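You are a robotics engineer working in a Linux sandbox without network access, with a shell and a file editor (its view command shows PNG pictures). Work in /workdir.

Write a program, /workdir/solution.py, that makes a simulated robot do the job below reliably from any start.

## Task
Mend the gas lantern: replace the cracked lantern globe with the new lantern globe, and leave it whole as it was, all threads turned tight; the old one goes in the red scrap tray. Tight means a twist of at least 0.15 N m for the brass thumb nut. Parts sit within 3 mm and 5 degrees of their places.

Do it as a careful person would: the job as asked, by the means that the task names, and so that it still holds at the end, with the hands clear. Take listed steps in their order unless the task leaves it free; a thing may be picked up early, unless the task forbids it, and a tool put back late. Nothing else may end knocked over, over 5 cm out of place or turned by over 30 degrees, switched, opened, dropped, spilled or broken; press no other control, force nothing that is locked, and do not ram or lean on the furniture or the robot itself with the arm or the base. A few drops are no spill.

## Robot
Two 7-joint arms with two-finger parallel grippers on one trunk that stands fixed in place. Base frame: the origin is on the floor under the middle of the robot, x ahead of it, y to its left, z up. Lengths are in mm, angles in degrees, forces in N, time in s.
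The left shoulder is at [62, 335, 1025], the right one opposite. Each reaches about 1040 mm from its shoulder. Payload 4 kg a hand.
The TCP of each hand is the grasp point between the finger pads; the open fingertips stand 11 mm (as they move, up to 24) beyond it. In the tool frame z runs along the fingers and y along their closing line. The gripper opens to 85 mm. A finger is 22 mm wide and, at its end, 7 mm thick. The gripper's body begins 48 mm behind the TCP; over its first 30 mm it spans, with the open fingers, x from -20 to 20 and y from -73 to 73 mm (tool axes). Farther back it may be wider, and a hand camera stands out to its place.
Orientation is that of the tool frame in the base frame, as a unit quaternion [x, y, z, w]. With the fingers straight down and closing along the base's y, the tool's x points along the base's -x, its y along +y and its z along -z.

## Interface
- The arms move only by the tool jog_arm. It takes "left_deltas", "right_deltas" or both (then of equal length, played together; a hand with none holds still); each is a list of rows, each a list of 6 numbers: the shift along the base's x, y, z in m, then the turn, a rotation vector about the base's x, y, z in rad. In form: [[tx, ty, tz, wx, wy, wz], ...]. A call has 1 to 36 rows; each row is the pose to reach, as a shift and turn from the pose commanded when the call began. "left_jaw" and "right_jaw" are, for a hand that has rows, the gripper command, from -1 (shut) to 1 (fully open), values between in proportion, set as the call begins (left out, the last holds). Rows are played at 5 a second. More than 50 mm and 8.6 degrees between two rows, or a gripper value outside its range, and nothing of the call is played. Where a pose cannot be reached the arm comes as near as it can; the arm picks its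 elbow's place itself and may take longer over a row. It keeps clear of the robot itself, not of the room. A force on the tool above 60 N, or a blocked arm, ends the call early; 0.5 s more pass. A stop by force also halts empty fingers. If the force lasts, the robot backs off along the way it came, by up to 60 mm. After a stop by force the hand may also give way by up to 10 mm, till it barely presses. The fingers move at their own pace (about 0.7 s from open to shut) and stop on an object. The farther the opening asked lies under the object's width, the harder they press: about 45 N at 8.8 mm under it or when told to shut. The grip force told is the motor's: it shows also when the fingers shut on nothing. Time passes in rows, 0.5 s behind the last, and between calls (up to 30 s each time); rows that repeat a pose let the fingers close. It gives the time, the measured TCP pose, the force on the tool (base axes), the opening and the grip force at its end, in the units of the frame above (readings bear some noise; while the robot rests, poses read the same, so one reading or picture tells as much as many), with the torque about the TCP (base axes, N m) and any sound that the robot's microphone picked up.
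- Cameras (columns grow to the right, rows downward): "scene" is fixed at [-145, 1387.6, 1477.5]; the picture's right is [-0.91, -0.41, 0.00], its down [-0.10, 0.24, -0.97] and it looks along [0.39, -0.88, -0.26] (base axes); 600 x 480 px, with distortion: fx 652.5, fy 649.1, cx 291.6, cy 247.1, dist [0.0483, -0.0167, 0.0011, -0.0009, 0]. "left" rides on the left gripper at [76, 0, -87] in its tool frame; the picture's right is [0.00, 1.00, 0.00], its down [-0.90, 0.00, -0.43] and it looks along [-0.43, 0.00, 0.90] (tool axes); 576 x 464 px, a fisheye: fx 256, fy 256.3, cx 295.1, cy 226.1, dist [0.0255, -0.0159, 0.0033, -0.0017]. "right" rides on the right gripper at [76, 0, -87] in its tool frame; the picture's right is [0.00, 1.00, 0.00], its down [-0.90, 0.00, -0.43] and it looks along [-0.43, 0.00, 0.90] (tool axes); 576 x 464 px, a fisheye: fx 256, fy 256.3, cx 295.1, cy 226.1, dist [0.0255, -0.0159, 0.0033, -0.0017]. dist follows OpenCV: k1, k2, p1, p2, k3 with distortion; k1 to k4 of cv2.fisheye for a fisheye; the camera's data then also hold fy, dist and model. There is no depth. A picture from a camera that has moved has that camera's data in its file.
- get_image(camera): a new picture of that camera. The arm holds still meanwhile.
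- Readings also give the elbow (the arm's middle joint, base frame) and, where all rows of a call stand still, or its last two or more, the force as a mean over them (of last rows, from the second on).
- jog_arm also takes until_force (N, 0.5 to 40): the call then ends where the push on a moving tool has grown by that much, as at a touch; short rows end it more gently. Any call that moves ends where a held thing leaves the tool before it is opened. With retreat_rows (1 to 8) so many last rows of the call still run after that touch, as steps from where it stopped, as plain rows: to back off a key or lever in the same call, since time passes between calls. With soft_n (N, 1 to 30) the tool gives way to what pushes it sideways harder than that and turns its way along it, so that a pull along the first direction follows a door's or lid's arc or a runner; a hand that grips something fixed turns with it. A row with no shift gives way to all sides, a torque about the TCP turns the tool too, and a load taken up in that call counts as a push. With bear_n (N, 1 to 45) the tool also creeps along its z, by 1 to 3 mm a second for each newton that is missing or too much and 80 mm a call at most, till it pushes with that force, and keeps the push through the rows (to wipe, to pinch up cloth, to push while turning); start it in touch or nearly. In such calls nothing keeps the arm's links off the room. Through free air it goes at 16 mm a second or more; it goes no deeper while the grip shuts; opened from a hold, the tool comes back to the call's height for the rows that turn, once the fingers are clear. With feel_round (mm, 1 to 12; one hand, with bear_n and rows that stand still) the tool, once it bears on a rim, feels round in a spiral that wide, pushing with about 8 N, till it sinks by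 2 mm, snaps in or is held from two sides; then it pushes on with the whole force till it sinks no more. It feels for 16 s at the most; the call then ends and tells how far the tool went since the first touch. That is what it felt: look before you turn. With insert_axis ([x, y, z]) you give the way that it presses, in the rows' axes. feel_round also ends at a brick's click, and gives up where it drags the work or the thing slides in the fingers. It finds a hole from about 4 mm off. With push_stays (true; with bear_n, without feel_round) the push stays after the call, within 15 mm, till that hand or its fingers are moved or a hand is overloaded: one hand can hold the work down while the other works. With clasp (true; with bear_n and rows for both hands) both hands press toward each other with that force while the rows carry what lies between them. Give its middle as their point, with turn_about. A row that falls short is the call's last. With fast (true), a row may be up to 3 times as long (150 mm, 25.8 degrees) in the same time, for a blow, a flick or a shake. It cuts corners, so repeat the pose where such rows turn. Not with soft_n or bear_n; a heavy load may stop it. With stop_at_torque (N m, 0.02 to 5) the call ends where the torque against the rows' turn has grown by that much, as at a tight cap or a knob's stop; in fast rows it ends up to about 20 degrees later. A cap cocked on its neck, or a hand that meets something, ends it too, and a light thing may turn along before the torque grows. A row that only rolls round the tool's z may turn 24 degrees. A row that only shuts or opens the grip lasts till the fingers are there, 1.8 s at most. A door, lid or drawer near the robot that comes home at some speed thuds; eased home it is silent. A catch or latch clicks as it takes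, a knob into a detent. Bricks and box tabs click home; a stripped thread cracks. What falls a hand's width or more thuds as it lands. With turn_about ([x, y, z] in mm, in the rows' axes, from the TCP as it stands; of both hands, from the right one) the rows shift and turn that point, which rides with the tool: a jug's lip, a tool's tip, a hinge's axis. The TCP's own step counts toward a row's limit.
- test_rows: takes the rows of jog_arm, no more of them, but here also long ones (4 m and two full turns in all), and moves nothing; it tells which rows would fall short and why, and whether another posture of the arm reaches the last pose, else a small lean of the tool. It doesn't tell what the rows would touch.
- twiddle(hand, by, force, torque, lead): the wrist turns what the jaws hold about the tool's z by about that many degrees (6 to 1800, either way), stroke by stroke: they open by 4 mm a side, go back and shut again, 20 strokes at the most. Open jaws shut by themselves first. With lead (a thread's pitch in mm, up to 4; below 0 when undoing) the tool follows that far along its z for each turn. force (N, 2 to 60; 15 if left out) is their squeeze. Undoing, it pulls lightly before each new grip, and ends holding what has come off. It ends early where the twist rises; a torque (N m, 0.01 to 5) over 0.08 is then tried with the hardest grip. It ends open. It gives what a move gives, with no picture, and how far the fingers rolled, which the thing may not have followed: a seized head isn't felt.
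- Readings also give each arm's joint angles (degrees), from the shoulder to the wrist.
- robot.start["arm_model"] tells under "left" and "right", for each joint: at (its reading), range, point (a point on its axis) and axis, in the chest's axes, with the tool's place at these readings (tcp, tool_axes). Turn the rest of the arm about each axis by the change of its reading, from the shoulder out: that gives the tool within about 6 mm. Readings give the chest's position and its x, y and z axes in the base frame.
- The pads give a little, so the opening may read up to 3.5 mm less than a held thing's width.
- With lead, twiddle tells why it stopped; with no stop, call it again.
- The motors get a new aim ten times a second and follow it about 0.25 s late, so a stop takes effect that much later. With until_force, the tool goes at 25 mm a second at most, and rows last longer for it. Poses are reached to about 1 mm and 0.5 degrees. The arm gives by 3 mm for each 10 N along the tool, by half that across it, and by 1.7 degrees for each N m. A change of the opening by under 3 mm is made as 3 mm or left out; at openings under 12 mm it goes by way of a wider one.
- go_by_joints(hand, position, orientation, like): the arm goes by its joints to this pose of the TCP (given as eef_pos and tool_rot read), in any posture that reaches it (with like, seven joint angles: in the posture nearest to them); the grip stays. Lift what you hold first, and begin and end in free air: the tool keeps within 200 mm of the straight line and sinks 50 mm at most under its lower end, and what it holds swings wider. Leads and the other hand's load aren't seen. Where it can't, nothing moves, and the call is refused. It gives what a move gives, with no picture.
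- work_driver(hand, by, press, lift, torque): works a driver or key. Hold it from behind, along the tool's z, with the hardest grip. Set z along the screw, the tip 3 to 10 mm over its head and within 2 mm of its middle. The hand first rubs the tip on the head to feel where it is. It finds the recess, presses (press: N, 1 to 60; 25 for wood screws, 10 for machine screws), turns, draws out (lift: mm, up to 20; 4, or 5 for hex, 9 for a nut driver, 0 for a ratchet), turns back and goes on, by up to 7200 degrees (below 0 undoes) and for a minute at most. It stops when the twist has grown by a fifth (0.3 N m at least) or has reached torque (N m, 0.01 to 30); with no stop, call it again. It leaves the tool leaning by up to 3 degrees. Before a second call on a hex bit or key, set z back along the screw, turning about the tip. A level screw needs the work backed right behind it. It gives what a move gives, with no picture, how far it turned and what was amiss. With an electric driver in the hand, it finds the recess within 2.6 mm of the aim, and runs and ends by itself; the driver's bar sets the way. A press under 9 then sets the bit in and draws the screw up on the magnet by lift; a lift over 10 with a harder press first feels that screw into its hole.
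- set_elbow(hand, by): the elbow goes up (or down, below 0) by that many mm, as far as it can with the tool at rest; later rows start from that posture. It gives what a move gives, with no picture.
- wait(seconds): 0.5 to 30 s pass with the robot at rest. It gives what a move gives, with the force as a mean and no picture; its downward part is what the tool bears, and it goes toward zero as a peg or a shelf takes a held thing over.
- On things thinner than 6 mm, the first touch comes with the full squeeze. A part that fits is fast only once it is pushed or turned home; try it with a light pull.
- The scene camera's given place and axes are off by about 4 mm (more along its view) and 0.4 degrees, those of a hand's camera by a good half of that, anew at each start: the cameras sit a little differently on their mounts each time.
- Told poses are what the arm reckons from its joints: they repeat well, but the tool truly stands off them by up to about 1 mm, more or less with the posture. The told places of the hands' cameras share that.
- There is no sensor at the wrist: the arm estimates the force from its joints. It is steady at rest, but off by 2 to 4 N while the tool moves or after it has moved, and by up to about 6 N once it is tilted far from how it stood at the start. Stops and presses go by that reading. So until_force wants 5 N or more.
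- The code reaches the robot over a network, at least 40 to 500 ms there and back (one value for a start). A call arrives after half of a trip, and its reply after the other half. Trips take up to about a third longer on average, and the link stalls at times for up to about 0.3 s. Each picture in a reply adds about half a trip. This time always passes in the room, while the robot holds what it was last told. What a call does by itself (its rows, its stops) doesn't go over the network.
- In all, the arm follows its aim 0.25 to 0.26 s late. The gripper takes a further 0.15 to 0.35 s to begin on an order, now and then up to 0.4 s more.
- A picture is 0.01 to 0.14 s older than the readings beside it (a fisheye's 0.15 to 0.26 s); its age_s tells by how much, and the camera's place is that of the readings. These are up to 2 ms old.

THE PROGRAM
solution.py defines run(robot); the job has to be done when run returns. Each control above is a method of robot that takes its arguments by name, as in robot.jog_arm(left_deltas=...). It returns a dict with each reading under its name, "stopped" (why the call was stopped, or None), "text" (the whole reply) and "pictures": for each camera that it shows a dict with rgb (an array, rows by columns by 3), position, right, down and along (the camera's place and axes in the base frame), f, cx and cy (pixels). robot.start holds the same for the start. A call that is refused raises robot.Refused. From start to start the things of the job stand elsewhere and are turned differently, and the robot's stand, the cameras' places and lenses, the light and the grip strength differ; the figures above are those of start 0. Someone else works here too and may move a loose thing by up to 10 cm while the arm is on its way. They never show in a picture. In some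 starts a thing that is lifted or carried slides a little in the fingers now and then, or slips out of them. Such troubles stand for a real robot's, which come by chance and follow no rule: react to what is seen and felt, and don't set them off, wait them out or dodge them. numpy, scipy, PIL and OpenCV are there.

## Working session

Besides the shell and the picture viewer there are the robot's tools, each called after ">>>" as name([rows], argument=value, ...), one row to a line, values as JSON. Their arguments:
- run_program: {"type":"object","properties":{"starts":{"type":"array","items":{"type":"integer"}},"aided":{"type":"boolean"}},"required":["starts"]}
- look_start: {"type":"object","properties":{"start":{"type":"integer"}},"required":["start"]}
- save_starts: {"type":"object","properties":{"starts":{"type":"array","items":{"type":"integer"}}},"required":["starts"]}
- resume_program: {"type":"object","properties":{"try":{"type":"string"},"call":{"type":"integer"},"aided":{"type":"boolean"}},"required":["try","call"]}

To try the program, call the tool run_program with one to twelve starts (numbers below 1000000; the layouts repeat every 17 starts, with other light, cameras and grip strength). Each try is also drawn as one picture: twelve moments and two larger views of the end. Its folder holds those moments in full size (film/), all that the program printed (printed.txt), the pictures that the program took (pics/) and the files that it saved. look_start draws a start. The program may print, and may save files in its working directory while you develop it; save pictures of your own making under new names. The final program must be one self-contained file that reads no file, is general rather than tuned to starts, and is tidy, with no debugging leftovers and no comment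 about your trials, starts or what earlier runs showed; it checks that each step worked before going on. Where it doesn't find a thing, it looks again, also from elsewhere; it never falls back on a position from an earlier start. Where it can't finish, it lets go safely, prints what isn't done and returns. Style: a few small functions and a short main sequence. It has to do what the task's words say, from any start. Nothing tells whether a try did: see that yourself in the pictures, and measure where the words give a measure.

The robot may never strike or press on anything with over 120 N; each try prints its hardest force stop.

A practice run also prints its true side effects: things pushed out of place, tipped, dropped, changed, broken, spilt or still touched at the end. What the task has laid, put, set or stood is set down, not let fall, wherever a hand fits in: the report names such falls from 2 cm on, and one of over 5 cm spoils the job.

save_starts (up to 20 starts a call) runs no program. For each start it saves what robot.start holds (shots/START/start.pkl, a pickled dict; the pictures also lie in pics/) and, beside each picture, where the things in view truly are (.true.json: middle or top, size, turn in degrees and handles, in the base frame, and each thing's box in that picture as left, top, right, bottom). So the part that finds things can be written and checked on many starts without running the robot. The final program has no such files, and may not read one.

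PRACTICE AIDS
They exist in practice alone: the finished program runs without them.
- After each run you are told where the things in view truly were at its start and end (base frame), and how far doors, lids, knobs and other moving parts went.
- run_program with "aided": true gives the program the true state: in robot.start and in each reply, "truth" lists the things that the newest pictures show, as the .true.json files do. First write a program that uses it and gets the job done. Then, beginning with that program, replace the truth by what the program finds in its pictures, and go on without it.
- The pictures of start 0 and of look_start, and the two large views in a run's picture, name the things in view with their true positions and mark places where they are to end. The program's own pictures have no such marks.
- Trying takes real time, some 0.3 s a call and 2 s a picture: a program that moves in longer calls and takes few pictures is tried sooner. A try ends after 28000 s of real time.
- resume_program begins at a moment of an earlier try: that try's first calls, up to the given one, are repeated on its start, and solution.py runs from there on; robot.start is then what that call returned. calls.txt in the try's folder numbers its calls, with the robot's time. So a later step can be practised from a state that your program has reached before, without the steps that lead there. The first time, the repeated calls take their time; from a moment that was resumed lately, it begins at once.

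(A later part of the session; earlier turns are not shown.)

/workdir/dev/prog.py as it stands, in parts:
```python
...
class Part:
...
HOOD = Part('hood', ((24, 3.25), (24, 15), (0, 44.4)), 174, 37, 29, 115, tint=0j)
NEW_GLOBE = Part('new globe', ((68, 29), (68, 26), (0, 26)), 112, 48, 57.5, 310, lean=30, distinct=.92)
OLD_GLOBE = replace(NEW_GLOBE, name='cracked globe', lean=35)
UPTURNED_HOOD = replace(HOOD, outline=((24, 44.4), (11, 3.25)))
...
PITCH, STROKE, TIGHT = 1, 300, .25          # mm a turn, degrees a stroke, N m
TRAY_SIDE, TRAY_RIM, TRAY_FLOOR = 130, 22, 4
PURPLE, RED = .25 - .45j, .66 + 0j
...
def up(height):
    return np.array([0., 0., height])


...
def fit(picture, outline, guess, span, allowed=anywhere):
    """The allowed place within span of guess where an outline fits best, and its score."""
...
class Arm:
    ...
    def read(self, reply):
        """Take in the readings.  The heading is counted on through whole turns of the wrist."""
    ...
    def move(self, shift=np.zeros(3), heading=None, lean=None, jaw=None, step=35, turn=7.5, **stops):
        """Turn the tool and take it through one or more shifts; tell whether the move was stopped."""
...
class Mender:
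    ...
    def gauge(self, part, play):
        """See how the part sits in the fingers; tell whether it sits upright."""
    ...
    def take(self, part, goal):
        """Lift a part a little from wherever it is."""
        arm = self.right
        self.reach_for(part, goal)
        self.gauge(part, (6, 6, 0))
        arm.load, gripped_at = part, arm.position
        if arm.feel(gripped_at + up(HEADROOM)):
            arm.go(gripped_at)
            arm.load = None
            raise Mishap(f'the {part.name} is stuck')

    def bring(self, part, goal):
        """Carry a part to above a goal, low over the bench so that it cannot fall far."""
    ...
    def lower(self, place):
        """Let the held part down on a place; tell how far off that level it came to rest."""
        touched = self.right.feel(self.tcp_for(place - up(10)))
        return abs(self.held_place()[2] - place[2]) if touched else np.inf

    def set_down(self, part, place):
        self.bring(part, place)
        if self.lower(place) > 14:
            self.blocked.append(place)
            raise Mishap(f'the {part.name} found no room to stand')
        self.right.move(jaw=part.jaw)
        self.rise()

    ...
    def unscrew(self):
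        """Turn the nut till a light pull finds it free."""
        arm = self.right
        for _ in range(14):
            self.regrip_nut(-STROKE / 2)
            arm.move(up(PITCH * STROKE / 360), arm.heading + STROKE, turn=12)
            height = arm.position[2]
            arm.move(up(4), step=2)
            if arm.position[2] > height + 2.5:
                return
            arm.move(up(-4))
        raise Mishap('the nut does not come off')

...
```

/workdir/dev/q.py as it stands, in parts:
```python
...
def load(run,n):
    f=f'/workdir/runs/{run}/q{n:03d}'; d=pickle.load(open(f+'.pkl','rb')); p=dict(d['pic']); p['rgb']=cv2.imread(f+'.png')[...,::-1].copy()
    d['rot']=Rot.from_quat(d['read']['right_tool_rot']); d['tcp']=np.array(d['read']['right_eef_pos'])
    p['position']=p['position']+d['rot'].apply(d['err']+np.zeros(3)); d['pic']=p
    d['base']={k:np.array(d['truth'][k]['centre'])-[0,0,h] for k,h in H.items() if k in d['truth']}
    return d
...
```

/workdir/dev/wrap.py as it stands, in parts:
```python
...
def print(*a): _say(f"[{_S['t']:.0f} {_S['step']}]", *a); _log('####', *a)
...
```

```bash
cd /workdir; cat > solution.py <<'E'
import numpy as np
def show(rep, tag):
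    print(tag, rep.get('time_s'), 'R', rep.get('right_eef_pos'), 'w', rep.get('right_width'), 'F', rep.get('right_wrist_force'), 'M', rep.get('right_moment'), 'LF', rep.get('left_wrist_force'), rep.get('stopped'))
    for t in rep.get('truth') or []:
        if 'centre' in t and ('nut' in t['name']): print('    ', t['name'], t['centre'], 'tilt', t['tilt'], t.get('turn'))
def run(robot):
    show(robot.start, 'start')
    for i in range(2):
        show(robot.jog_arm(right_deltas=[[0,0,.003*k,0,0,0] for k in range(1,8)], until_force=6), 'feel')
    for i in range(3):
        show(robot.jog_arm(right_deltas=[[0,0,.002,0,0,0]]), 'up2')
E
```

```text
(no output)
```

>>> resume_program(try="runs/042_start2004", call=137, aided=true)

```text
start 2004: the program ran to its end; ended at 300 s after 5 calls; force stops 0; side effects: gl base is still touched; gl nut is still touched; picture: runs/047_start2004/film.png
truly, at the start (base frame, mm): new lantern globe middle [543.0, -119.0, 894.0], turned -150.0 degrees; lantern hood middle [555.0, 0.0, 1046.0], turned -90.0 degrees; brass thumb nut middle [555.0, 0.0, 1066.0], turned -90.0 degrees; cracked lantern globe middle [555.0, 0.0, 1006.0], turned -90.0 degrees; red scrap tray top [534.0, 160.0, 864.0], turned -93.0 degrees; red scrap tray middle [534.0, 160.0, 872.0], turned -93.0 degrees; purple gas lantern middle [555.0, 0.0, 964.0], turned -90.0 degrees
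truly, at the end (base frame, mm): new lantern globe middle [557.0, -308.0, 894.0], turned -150.0 degrees; lantern hood middle [555.0, 0.0, 1046.0], turned -90.0 degrees; brass thumb nut middle [556.0, 0.0, 1099.0], turned 151.0 degrees; cracked lantern globe middle [555.0, 0.0, 1006.0], turned -90.0 degrees; red scrap tray top [534.0, 160.0, 864.0], turned -93.0 degrees; purple gas lantern middle [555.0, 0.0, 965.0], turned -90.0 degrees; red scrap tray middle [534.0, 160.0, 872.0], turned -93.0 degrees; lantern leaflet middle [739.0, -134.0, 993.0], turned -92.0 degrees; green lime middle [819.0, 111.0, 880.0], turned 108.0 degrees; green lime middle [799.0, 166.0, 880.0], turned 108.0 degrees; roti press handle middle [890.0, -90.0, 1017.0], turned to -0.0 degrees (shut 0.0, open 80.0); green lime middle [819.0, 221.0, 880.0], turned 108.0 degrees
truly, parts that move: roti press handle turns from 0 (shut) to 80 (open) degrees: -0 at the start, -0 to -0 on the way, -0 at the end; pressure lamp air pump slides from 0 (shut) to 35 (open) mm: -0 at the start, -0 to -0 on the way, -0 at the end; pressure lamp spark button slides from 0 (shut) to 4 (open) mm: -0 at the start, -0 to -0 on the way, -0 at the end; pressure lamp fuel valve turns from 0 (shut) to 120 (open) degrees: 0 at the start, 0 to 0 on the way, 0 at the end
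start 292.9 R [555.0, -1.0, 1091.7] w 25.8 F [-2.3, 1.2, 0.3] M [-0.09, -0.02, -0.1] LF [-2.5, 2.9, 0.8] None
     brass thumb nut [555.0, 0.0, 1072.0] tilt 0 None
feel 294.4 R [555.5, -0.8, 1092.4] w 25.8 F [-1.1, 0.2, -0.2] M [-0.14, -0.24, -0.05] LF [-3.1, 4.0, 1.1] stopped in row 3 (right hand): the force on the tool changed by as much as was asked; the commanded pose now lies on the row's line, as far along as the tool got
     brass thumb nut [556.0, 0.0, 1073.0] tilt 0 None
feel 296.6 R [555.3, -0.6, 1112.8] w 25.8 F [-1.3, 1.1, -1.5] M [-0.18, -0.48, -0.16] LF [-3.8, 3.9, 0.9] None
     brass thumb nut [556.0, 0.0, 1093.0] tilt 0 None
up2 297.6 R [555.2, -0.6, 1115.1] w 25.8 F [-2.5, 1.5, -0.7] M [-0.24, -0.53, -0.39] LF [-3.6, 3.8, 1.1] None
     brass thumb nut [555.0, 0.0, 1096.0] tilt 0 None
up2 298.6 R [555.3, -1.0, 1116.7] w 25.8 F [-2.2, 1.3, -1.3] M [-0.04, -0.45, -0.2] LF [-4.1, 4.1, 1.0] None
     brass thumb nut [556.0, 0.0, 1097.0] tilt 0 None
up2 299.6 R [555.3, -0.7, 1118.9] w 25.8 F [-1.9, 0.1, -2.2] M [0.25, -0.47, -0.15] LF [-4.1, 4.0, 1.1] None
     brass thumb nut [556.0, 0.0, 1099.0] tilt 0 None
```

>>> resume_program(try="runs/042_start2012", call=139, aided=true)

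```text
start 2012: the program ran to its end; ended at 265 s after 5 calls; force stops 0; side effects: gl base is still touched; gl nut is still touched; picture: runs/048_start2012/film.png
truly, at the start (base frame, mm): new lantern globe middle [560.0, -248.0, 894.0], turned -122.0 degrees; lantern hood middle [555.0, -100.0, 1046.0], turned -90.0 degrees; brass thumb nut middle [555.0, -100.0, 1066.0], turned -90.0 degrees; cracked lantern globe middle [555.0, -100.0, 1006.0], turned -90.0 degrees; red scrap tray top [617.0, 120.0, 864.0], turned -127.0 degrees; purple gas lantern middle [555.0, -100.0, 964.0], turned -90.0 degrees; red scrap tray middle [617.0, 120.0, 872.0], turned -127.0 degrees
truly, at the end (base frame, mm): new lantern globe middle [556.0, -411.0, 894.0], turned -122.0 degrees; lantern hood middle [555.0, -100.0, 1046.0], turned -90.0 degrees; brass thumb nut middle [555.0, -100.0, 1099.0], turned 127.0 degrees; cracked lantern globe middle [555.0, -100.0, 1006.0], turned -90.0 degrees; red scrap tray top [617.0, 120.0, 864.0], turned -127.0 degrees; purple gas lantern middle [555.0, -100.0, 965.0], turned -90.0 degrees; lantern leaflet middle [733.0, -234.0, 993.0], turned -88.0 degrees; red scrap tray middle [617.0, 120.0, 872.0], turned -127.0 degrees; green lime middle [819.0, 11.0, 880.0], turned 108.0 degrees; green lime middle [799.0, 66.0, 880.0], turned 108.0 degrees; roti press handle middle [890.0, -190.0, 1017.0], turned to -0.0 degrees (shut 0.0, open 80.0); green lime middle [819.0, 121.0, 880.0], turned 108.0 degrees
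truly, parts that move: roti press handle turns from 0 (shut) to 80 (open) degrees: -0 at the start, -0 to -0 on the way, -0 at the end; pressure lamp air pump slides from 0 (shut) to 35 (open) mm: -0 at the start, -0 to -0 on the way, -0 at the end; pressure lamp spark button slides from 0 (shut) to 4 (open) mm: -0 at the start, -0 to -0 on the way, -0 at the end; pressure lamp fuel valve turns from 0 (shut) to 120 (open) degrees: 0 at the start, 0 to 0 on the way, 0 at the end
start 259.5 R [555.4, -100.5, 1089.3] w 27.1 F [1.0, 0.4, 1.4] M [-0.07, -0.22, 0.13] LF [0.1, -0.1, 5.8] None
     brass thumb nut [555.0, -100.0, 1072.0] tilt 0 None
feel 260.7 R [555.4, -100.4, 1089.4] w 27.1 F [0.0, 1.0, 0.3] M [-0.21, 0.01, 0.14] LF [1.4, -1.0, 2.9] stopped in row 3 (right hand): the force on the tool changed by as much as was asked; the commanded pose now lies on the row's line, as far along as the tool got
     brass thumb nut [555.0, -100.0, 1072.0] tilt 0 None
feel 262.6 R [555.3, -101.0, 1110.5] w 26.0 F [0.4, -0.5, -1.2] M [-0.05, -0.01, 0.06] LF [0.4, -0.7, 1.4] None
     brass thumb nut [555.0, -100.0, 1093.0] tilt 0 None
up2 263.4 R [555.3, -100.6, 1112.4] w 26.0 F [0.2, -0.5, -1.5] M [-0.03, 0.01, 0.02] LF [-0.1, -0.7, 2.3] None
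     brass thumb nut [555.0, -100.0, 1095.0] tilt 0 None
up2 264.1 R [555.0, -100.8, 1114.4] w 26.0 F [0.1, 0.4, -1.3] M [-0.14, 0.03, 0.15] LF [0.3, -0.2, 1.4] None
     brass thumb nut [555.0, -100.0, 1097.0] tilt 0 None
up2 264.9 R [555.3, -100.5, 1116.5] w 26.0 F [0.9, -0.6, -0.8] M [0.08, 0.22, 0.01] LF [-0.2, -0.2, 1.3] None
     brass thumb nut [555.0, -100.0, 1099.0] tilt 0 None
```

```bash
cd /workdir; awk 'NR>=186 && NR<=260 {printf "%s:%s%s ", $1,$2,($4=="get_image"?"*":"")} END{print ""}' runs/042_start2006/calls.txt; ls runs/042_start2006/pics | grep png | tr '\n' ' '; python - <<'E'
import cv2,numpy as np,glob,json
fs=sorted(glob.glob('runs/042_start2006/pics/*_right.png'))[1:]
calls=[int(l.split()[0]) for l in open('runs/042_start2006/calls.txt') if 'get_image' in l]
print(len(fs),len(calls))
sel=[(f,c) for f,c in zip(fs,calls) if c>=190][:12]
ims=[]
for f,c in sel:
    a=cv2.imread(f); j=json.load(open(f[:-3]+'json')); cv2.putText(a,f"call {c} {np.round(j['position'])}",(5,20),0,.6,(0,255,0),2); ims.append(a)
cv2.imwrite('dev/v.png',np.vstack([np.hstack(ims[i:i+4]) for i in range(0,12,4)]))
E
```

```text
186:345.6 187:346.9 188:347.0* 189:349.4 190:349.5* 191:350.7 192:350.8* 193:353.4 194:353.5* 195:355.8 196:357.6 197:357.6* 198:358.5 199:361.8 200:363.9 201:364.0* 202:366.2 203:367.0 204:368.8 205:370.4 206:372.0 207:372.1* 208:374.6 209:374.6* 210:376.5 211:376.6* 212:378.2 213:380.1 214:380.2* 215:381.1 216:384.4 217:386.5 218:386.6* 219:388.9 220:390.0 221:392.9 222:393.7 223:393.8* 224:395.1 225:397.1 226:397.1* 227:399.9 228:404.5 229:405.9 230:406.9 231:408.0 232:409.8 233:411.8 234:411.9* 235:413.7 236:418.4 237:419.2 238:420.7 239:421.7 240:423.6 241:424.8 242:424.9* 243:427.7 244:432.3 245:433.8 246:435.0 247:436.2 248:438.0 249:440.3 250:440.4*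 251:441.8 252:446.4 253:447.5 254:449.0 255:450.1 256:451.9 257:453.2 258:453.3* 259:456.1 260:460.6 
000_left.png 000_right.png 000_scene.png 007_right.png 010_right.png 017_right.png 020_right.png 022_right.png 025_right.png 027_right.png 030_right.png 032_right.png 036_right.png 038_right.png 040_right.png 043_right.png 045_right.png 049_right.png 054_right.png 068_right.png 072_right.png 076_right.png 079_right.png 083_right.png 087_right.png 091_right.png 157_right.png 159_right.png 163_right.png 167_right.png 182_right.png 184_right.png 187_right.png 191_right.png 202_right.png 204_right.png 206_right.png 209_right.png 213_right.png 223_right.png 225_right.png 227_right.png 229_right.png 233_right.png 237_right.png 243_right.png 246_right.png 248_right.png 251_right.png 255_right.png 260_right.png 264_right.png 272_right.png 281_right.png 289_right.png 298_right.png 307_right.png 315_right.png 324_right.png 332_right.png 341_right.png 58 58
```

View /workdir/dev/v.png

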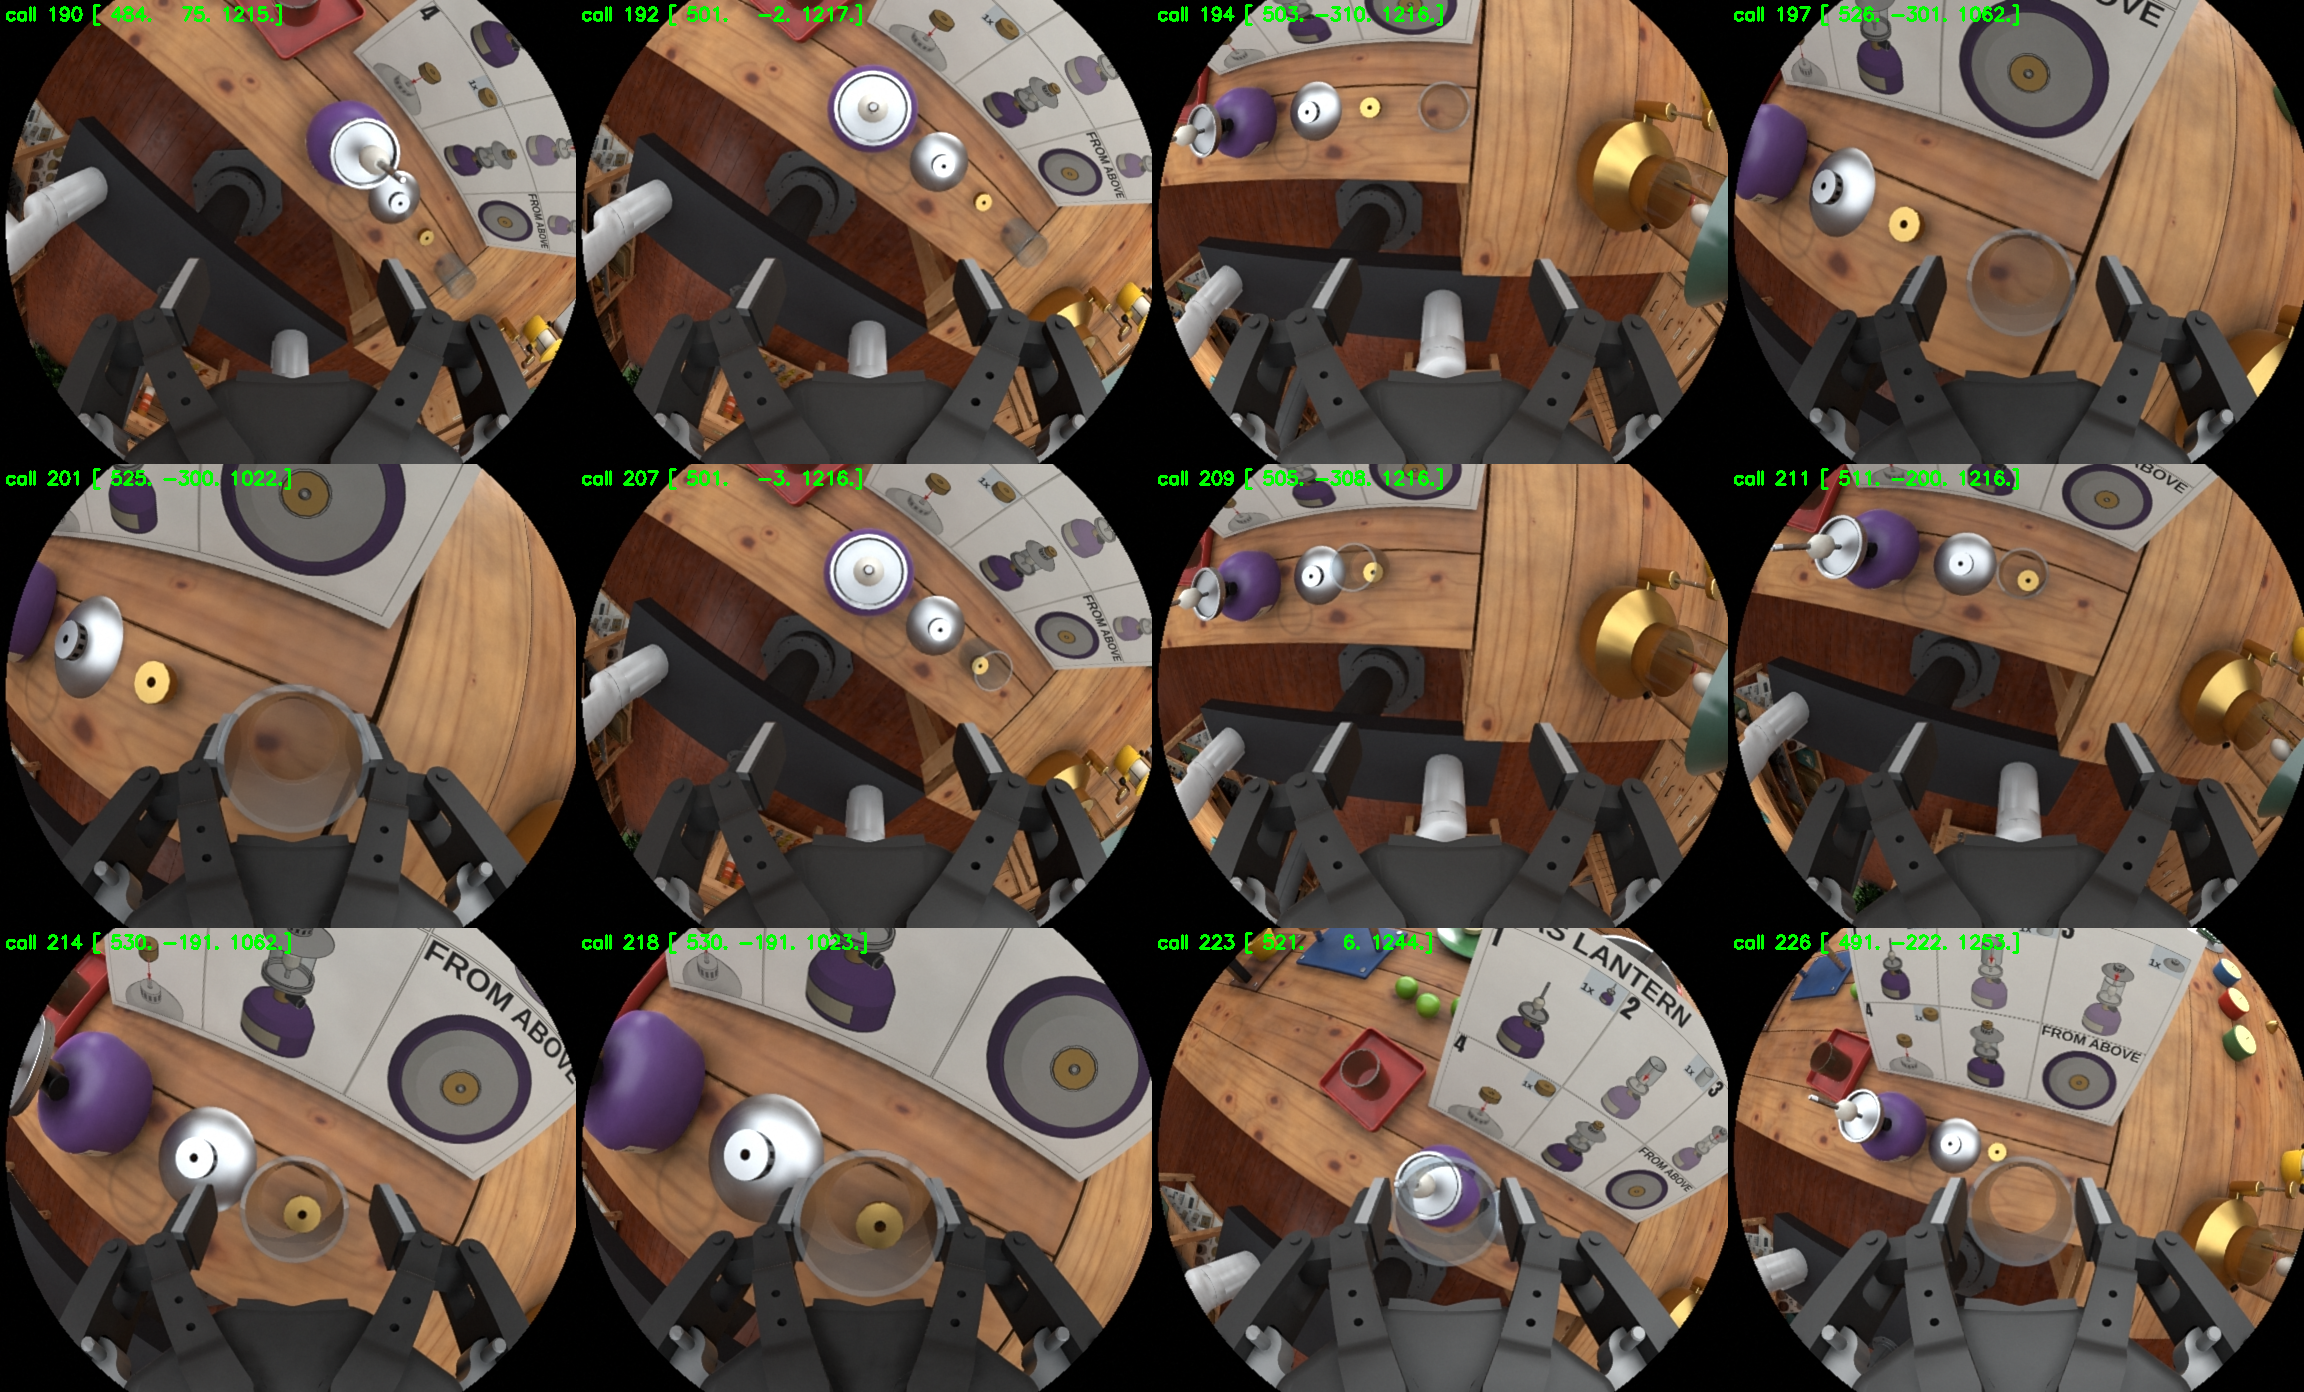

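```bash
cd /workdir; cat > dev/t_slide.py <<'E'
import sys,json,time; sys.path.insert(0,'dev')
from prog import *
np.set_printoptions(suppress=True,precision=1)
def load(f):
    j=json.load(open(f+'.json')); p={k:(np.array(v) if isinstance(v,list) else v) for k,v in j.items()}; p['rgb']=cv2.imread(f+'.png')[...,::-1].copy(); return p
d='runs/042_start2006/pics/'
a=load(d+'255_right'); pa,s=fit(a,NEW_GLOBE.outline,np.array([507.,-200,860]),(8,8,0)); print(pa,s, pa-a['position'])
for n in ('260','264','272','281','289'):
    b=load(d+n+'_right')
    A=np.array([a['right'],a['down'],a['along']]); B=np.array([b['right'],b['down'],b['along']])
    g=b['position']+B.T@(A@(pa-a['position']))
    for span in ((5,5,12),(5,5,40),(15,15,40)):
        t=time.process_time(); p,s=fit(b,NEW_GLOBE.outline,g,span); print(n,span,p-g,round(s,2),round(time.process_time()-t,1))
E
python dev/t_slide.py; n=$(grep -n "####.*arm was stopped" runs/043_start2006/log.txt | head -1 | cut -d: -f1); sed -n "$((n-32)),$((n+6))p" runs/043_start2006/log.txt | cut -c1-250
cat > solution.py <<'E'
import numpy as np
def run(robot):
    rng = np.random.default_rng(1)
    def go(dz=0, dx=0, dy=0, turn=0, n=1, **k):
        return robot.jog_arm(right_deltas=[[dx*i/n/1e3, dy*i/n/1e3, dz*i/n/1e3, 0, 0, np.radians(turn)*i/n] for i in range(1, n+1)], **k)
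    home = np.array(robot.start['right_eef_pos']); rep = robot.start; total = 0
    for k in range(16):
        twist = 20 * (k % 2)
        a = np.array(rep['right_eef_pos']); rep = go(4, turn=twist, n=3); b = np.array(rep['right_eef_pos'])
        nut = [t for t in rep['truth'] if 'nut' in t['name'] and 'centre' in t]
        print(k, 'twist', twist, 'rose', round(b[2]-a[2], 1), 'side', (b-a)[:2].round(1), 'F', rep['right_wrist_force'], 'w', rep['right_width'], nut and nut[0]['centre'])
        rep = go(-4); rep = go(right_jaw=-.1)
        turn = rng.uniform(0, 40) - total; total += turn + 0
        d = home - rep['right_eef_pos'] + np.r_[rng.normal(0, .5, 2), 0]
        rep = go(d[2], d[0], d[1], turn - twist, n=4); rep = go(right_jaw=-1)
E
```

```text
[ 512.5 -198.3  860. ] 1.1668397818544287 [ -17.9   -7.4 -162.7]
260 (5, 5, 12) [  5.2   3.2 -12.4] 0.53 0.5
260 (5, 5, 40) [  0.1   0.3 -35.7] 1.06 1.4
260 (15, 15, 40) [  0.1   0.3 -35.7] 1.06 11.3
264 (5, 5, 12) [  5.    2.8 -11.9] 0.55 0.4
264 (5, 5, 40) [  0.2   0.1 -35.9] 1.25 1.4
264 (15, 15, 40) [  0.2   0.1 -35.9] 1.25 12.1
272 (5, 5, 12) [ 4.9  0.4 -9. ] 0.6 0.4
272 (5, 5, 40) [ -1.4  -0.2 -32.7] 1.2 1.3
272 (15, 15, 40) [ -1.4  -0.2 -32.7] 1.2 11.1
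281 (5, 5, 12) [ 5.   2.3 -7.7] 0.59 0.4
281 (5, 5, 40) [ -1.3  -0.2 -32.6] 1.21 1.4
281 (15, 15, 40) [ -1.3  -0.2 -32.6] 1.21 12.0
289 (5, 5, 12) [ 4.6  0.2 -8.1] 0.59 0.4
289 (5, 5, 40) [ -1.7  -0.3 -31.8] 1.19 1.3
289 (15, 15, 40) [ -1.7  -0.3 -31.8] 1.19 11.2
c269 470.2 r [ 502.  -211.1  927. ] h-108 l0 w 47.3 F [-0.6 -0.4  0.8] j [  36   29   32   95  -17   61 -107]   
c270 473.6 r [ 502.8 -211.3  886.9] h-108 l0 w 47.3 F [-0.9  0.1  1.2] j [  36   32   32   98  -20   55 -104] {'until_force': 6}  
c271 475.3 r [ 502.9 -211.2  887.3] h-108 l0 w 27.5 F [-0.9  0.   0.9] j [  36   32   32   98  -20   55 -104]   
  pic 61 call 272
    sight nut (3, 3, 0) [ 502.2 -210.4  859.9] 1.46 err [-0.8 -0.4 -0.1] tilt 1 age 0
    gauge nut [-0.4  0.6  0. ] True
c273 477.6 r [ 502.8 -210.8  908.8] h-108 l0 w 27.5 F [ 0.5  1.7 -2.6] j [  37   30   33   97  -19   58 -105] {'until_force': 6}  
c274 478.4 r [ 502.8 -211.   909.7] h-108 l0 w 27.5 F [ 0.4  1.5 -2. ] j [  37   30   33   97  -19   59 -105]   
c275 480.2 r [ 502.4 -113.4 1049.3] h-108 l0 w 0.0 F [-0.1  0.4 -2.2] j [  46   27   34   74  -15   84 -121]  STOP stopped in row 7 (right hand): the held thing left the tool; the commanded pose is now the measured one
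#### TCP [   0.1 -111.2  189.4]
#### Mishap: the nut slipped out.
c276 481.4 r [ 502.2 -113.6 1128.3] h-108 l0 w 0.0 F [ 1.3  0.7 -0.7] j [  44   27   34   60  -15   98 -123]   
c277 482.2 l [ 329.9  379.9 1200.2] h125 l-20 w 85.2 F [ 1.2 -0.2 -2.2] j [-11  -9  18  90 -17  97 -99]   
c278 482.9 l [ 329.9  380.  1200.2] h125 l-20 w 85.2 F [ 1.1  0.  -2.1] j [-11  -9  18  90 -17  97 -99]   
c279 487.5 r [ 441.9  -48.4 1127.6] h37 l-0 w 85.2 F [ 0.2  0.5 -1.2] j [38 22  2 63 -1 94  1]   
  pic 62 call 280
    top 0 [502.3  -2.  859.9] 0.64 
    top 1 [502.1  -2.1 859.9] 0.56 
    top 2 [502.2  -2.1 859.9] 0.96 
    top tip [502.3  -2.  859.9] 0.96 ('err', array([-1.7, -1. ]), 0)
    sight nut (5, 5, 6) None 0.89 true [ 565. -107.  860.] tilt 0 age 0
c281 489.7 r [ 418.6 -241.1 1128.1] h15 l0 w 85.2 F [-1.1 -1.5 -1.4] j [22  7 10 84 -2 89  3]   
  pic 63 call 282
c283 490.6 r [ 429.8 -231.6 1128.1] h16 l0 w 85.2 F [-0.2 -0.4  0. ] j [23  9 10 82 -2 89  2]   
  pic 64 call 284
c285 492.9 r [ 495.2 -139.2 1128.2] h24 l-0 w 85.2 F [-0.7 -0.3 -0.1] j [29 23 10 63 -3 95  4]   
  pic 65 call 286
c287 495.5 r [ 564.4 -105.5 1127.6] h52 l32 w 47.3 F [ 0.9 -0.5 -0.2] j [ 14  14   1  83 -24  59  48]   
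c288 498.9 r [ 564.4 -107.8  989.6] h52 l32 w 47.3 F [-0.5  0.7  1.3] j [ 10  21  -4 101 -32  37  61]   
c289 506.3 r [ 558.8 -113.3  888.1] h52 l32 w 47.3 F [0.2 0.6 0.4] j [  3  30 -13 110 -43  20  77] {'until_force': 6}  
c290 508.1 r [ 558.8 -113.2  888.3] h52 l32 w 25.7 F [0.6 0.4 0.5] j [  3  30 -13 110 -43  20  77]   
c291 509.4 r [ 558.5 -113.4  910. ] h52 l32 w 0.0 F [ 0.9  0.4 -2. ] j [  5  28 -10 109 -40  24  74]  STOP stopped in row 3 (right hand): the held thing left the tool; the commanded pose is now the measured one
#### Mishap: the right arm was stopped.
c292 511.4 r [ 558.  -113.7 1128.5] h52 l32 w 0.0 F [-0.6 -0.4 -1.7] j [ 12  13   0  85 -23  59  48]   
c293 512.1 l [ 329.9  380.  1200.2] h125 l-20 w 85.2 F [ 1.  -0.3 -0.5] j [-11  -9  18  90 -17  97 -99]   
c294 512.9 l [ 329.9  380.  1200.2] h125 l-20 w 85.2 F [ 0.9 -0.2 -0.4] j [-11  -9  18  90 -17  97 -99]   
c295 514.6 r [ 441.8  -47.5 1127.3] h37 l0 w 85.2 F [ 0.   0.7 -1.4] j [41 22  8 64 -3 94  3]   
  pic 66 call 296
    top 0 [501.8  -0.5 859.9] 0.66 
```

>>> resume_program(try="runs/042_start2004", call=137, aided=true)

```text
start 2004: the program ran to its end; ended at 403 s after 80 calls; force stops 0; side effects: gl base is still touched; gl nut is still touched; picture: runs/049_start2004/film.png
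truly, at the start (base frame, mm): new lantern globe middle [543.0, -119.0, 894.0], turned -150.0 degrees; lantern hood middle [555.0, 0.0, 1046.0], turned -90.0 degrees; brass thumb nut middle [555.0, 0.0, 1066.0], turned -90.0 degrees; cracked lantern globe middle [555.0, 0.0, 1006.0], turned -90.0 degrees; red scrap tray top [534.0, 160.0, 864.0], turned -93.0 degrees; red scrap tray middle [534.0, 160.0, 872.0], turned -93.0 degrees; purple gas lantern middle [555.0, 0.0, 964.0], turned -90.0 degrees
truly, at the end (base frame, mm): new lantern globe middle [557.0, -308.0, 894.0], turned -150.0 degrees; lantern hood middle [555.0, 0.0, 1046.0], turned -90.0 degrees; brass thumb nut middle [555.0, 0.0, 1072.0], turned -96.0 degrees; cracked lantern globe middle [556.0, 1.0, 1006.0], turned -90.0 degrees; purple gas lantern middle [555.0, 0.0, 965.0], turned -90.0 degrees; red scrap tray middle [534.0, 160.0, 872.0], turned -93.0 degrees; lantern leaflet middle [739.0, -134.0, 993.0], turned -92.0 degrees; green lime middle [819.0, 111.0, 880.0], turned 108.0 degrees; green lime middle [799.0, 166.0, 880.0], turned 108.0 degrees; roti press handle middle [890.0, -90.0, 1017.0], turned to -0.0 degrees (shut 0.0, open 80.0); green lime middle [819.0, 221.0, 880.0], turned 108.0 degrees
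truly, parts that move: roti press handle turns from 0 (shut) to 80 (open) degrees: -0 at the start, -0 to -0 on the way, -0 at the end
0 twist 0 rose 4.3 side [ 0.9 -0.4] F [-1.0, 1.0, -0.2] w 25.8 [556.0, 0.0, 1076.0]
1 twist 20 rose 4.0 side [0.7 0.2] F [0.1, 1.2, -1.4] w 25.8 [556.0, 1.0, 1076.0]
2 twist 0 rose 3.9 side [0.6 0.1] F [0.4, 1.2, 0.1] w 25.8 [556.0, 1.0, 1076.0]
3 twist 20 rose 3.9 side [-0.2 -0.1] F [-0.3, -0.7, 0.2] w 26.9 [555.0, 1.0, 1076.0]
4 twist 0 rose 4.5 side [ 0.3 -0.5] F [0.5, 0.2, -1.2] w 27.2 [556.0, 0.0, 1076.0]
5 twist 20 rose 4.7 side [-1.1  1. ] F [-0.3, 0.2, 0.1] w 27.9 [553.0, 1.0, 1077.0]
6 twist 0 rose 3.2 side [-0.4  0.3] F [0.2, 1.9, -0.6] w 26.5 [555.0, 1.0, 1075.0]
7 twist 20 rose 4.2 side [-0.2 -0.3] F [-2.6, 2.0, -0.8] w 26.9 [554.0, 0.0, 1077.0]
8 twist 0 rose 4.2 side [-0.1  0.3] F [-0.4, 0.6, -1.2] w 27.5 [556.0, 1.0, 1076.0]
9 twist 20 rose 3.3 side [ 0.  -0.9] F [-0.3, 0.3, -1.5] w 27.2 [555.0, -1.0, 1076.0]
10 twist 0 rose 3.4 side [ 0.3 -0.1] F [-0.6, 0.5, -1.2] w 25.8 [555.0, 0.0, 1076.0]
11 twist 20 rose 3.9 side [-0.5  0.4] F [-0.4, 0.4, -1.3] w 25.8 [554.0, 1.0, 1076.0]
12 twist 0 rose 4.1 side [-0.1  0.1] F [-1.5, 0.6, -1.3] w 25.8 [555.0, 1.0, 1076.0]
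13 twist 20 rose 3.5 side [0.3 0.6] F [-0.5, 0.7, 1.3] w 25.8 [554.0, 1.0, 1075.0]
14 twist 0 rose 3.2 side [0.1 0. ] F [-0.9, 0.8, -0.8] w 27.5 [554.0, 0.0, 1075.0]
15 twist 20 rose 3.5 side [0.  0.6] F [-1.6, 0.5, -0.9] w 27.5 [554.0, 0.0, 1076.0]
```

```bash
cd /workdir; python - <<'E'
s=open('dev/prog.py').read()
def rep(a,b):
    global s
    assert s.count(a)==1,a
    s=s.replace(a,b)
rep('''        """Turn the nut till a light pull finds it free."""
''','''        """Turn the nut till a light pull finds it free, and leave it resting on the rod."""
''')
rep('''            arm.move(up(4), step=2)
            if arm.position[2] > height + 2.5:
                return
            arm.move(up(-4))
''','''            arm.move(up(TUG), step=2)
            free = arm.position[2] > height + TUG * .6
            arm.move(up(-TUG))
            if free:
                return
''')
rep('''        arm.load, gripped_at = part, arm.position
        if arm.feel''','''        arm.load, gripped_at = part, arm.position
        arm.move(up(TUG), step=2)
        if arm.feel''')
rep('''TRAY_SIDE, TRAY_RIM, TRAY_FLOOR =''','''TUG = 4                                     # a lift that frees a loose nut from the start of its thread
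TRAY_SIDE, TRAY_RIM, TRAY_FLOOR =''')
rep('''NEW_GLOBE = Part('new globe', ((68, 29), (68, 26), (0, 26)), 112, 48, 57.5, 310, lean=30, distinct=.92)''',
    '''NEW_GLOBE = Part('new globe', ((68, 29), (68, 26), (0, 26)), 112, 48, 57.5, 310,
                 lean=30, distinct=.92, play=(5, 5, 40))''')
rep('''    def set_down(self, part, place):
        self.bring(part, place)
        if self.lower(place) > 14:
''','''    def set_down(self, part, place):
        """Stand a part on a place.  If it touches early at one place after another, it has slid in the fingers."""
        self.bring(part, place)
        self.gauge(part, part.play)
        if self.lower(place) > 14 + 15 * len(self.blocked):
''')
open('dev/prog.py','w').write(s)
E
cat > dev/t_wide.py <<'E'
import sys,re,glob,pickle; sys.path.insert(0,'dev')
from prog import *
from multiprocessing import Pool
np.set_printoptions(suppress=True,precision=1)
jobs=[]
for d in sorted(glob.glob('runs/04[013]_*')):
    L=open(d+'/log.txt').read().split('\n')
    for i,l in enumerate(L):
        m=re.match(r'\s+sight (new|cracked) globe \(3, 3, 0\) \[(.*?)\]',l)
        if m: jobs.append((d,int(L[i-1].split()[1]),m[1],np.array(m[2].split(),float)))
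def work(j):
    d,n,kind,p=j; q=pickle.load(open(f'{d}/q{n:03d}.pkl','rb')); pic=dict(q['pic']); pic['rgb']=cv2.imread(f'{d}/q{n:03d}.png')[...,::-1].copy()
    pic['position']=np.array(pic['position'])+Rotation.from_quat(q['read']['right_tool_rot']).apply(q['err'])
    a,sa=fit(pic,NEW_GLOBE.outline,p,(5,5,12)); b,sb=fit(pic,NEW_GLOBE.outline,p,(5,5,40))
    return d,n,kind,a-p,sa,b-a,sb
with Pool(4) as P: R=P.map(work,jobs)
print(len(R),'differ:'); [print(r[0],r[1],r[2],r[3],round(r[4],2),r[5],round(r[6],2)) for r in R if np.linalg.norm(r[5])>1 or np.linalg.norm(r[3])>3]
print(np.percentile([r[6] for r in R],[0,5,50]))
E
python dev/t_wide.py
```

```text
92 differ:
[0.7 1.1 1.2]
```

```bash
cd /workdir; cp dev/prog.py dev/prog_050.py; cat dev/prog.py dev/wrap.py > solution.py
```

```text
(no output)
```

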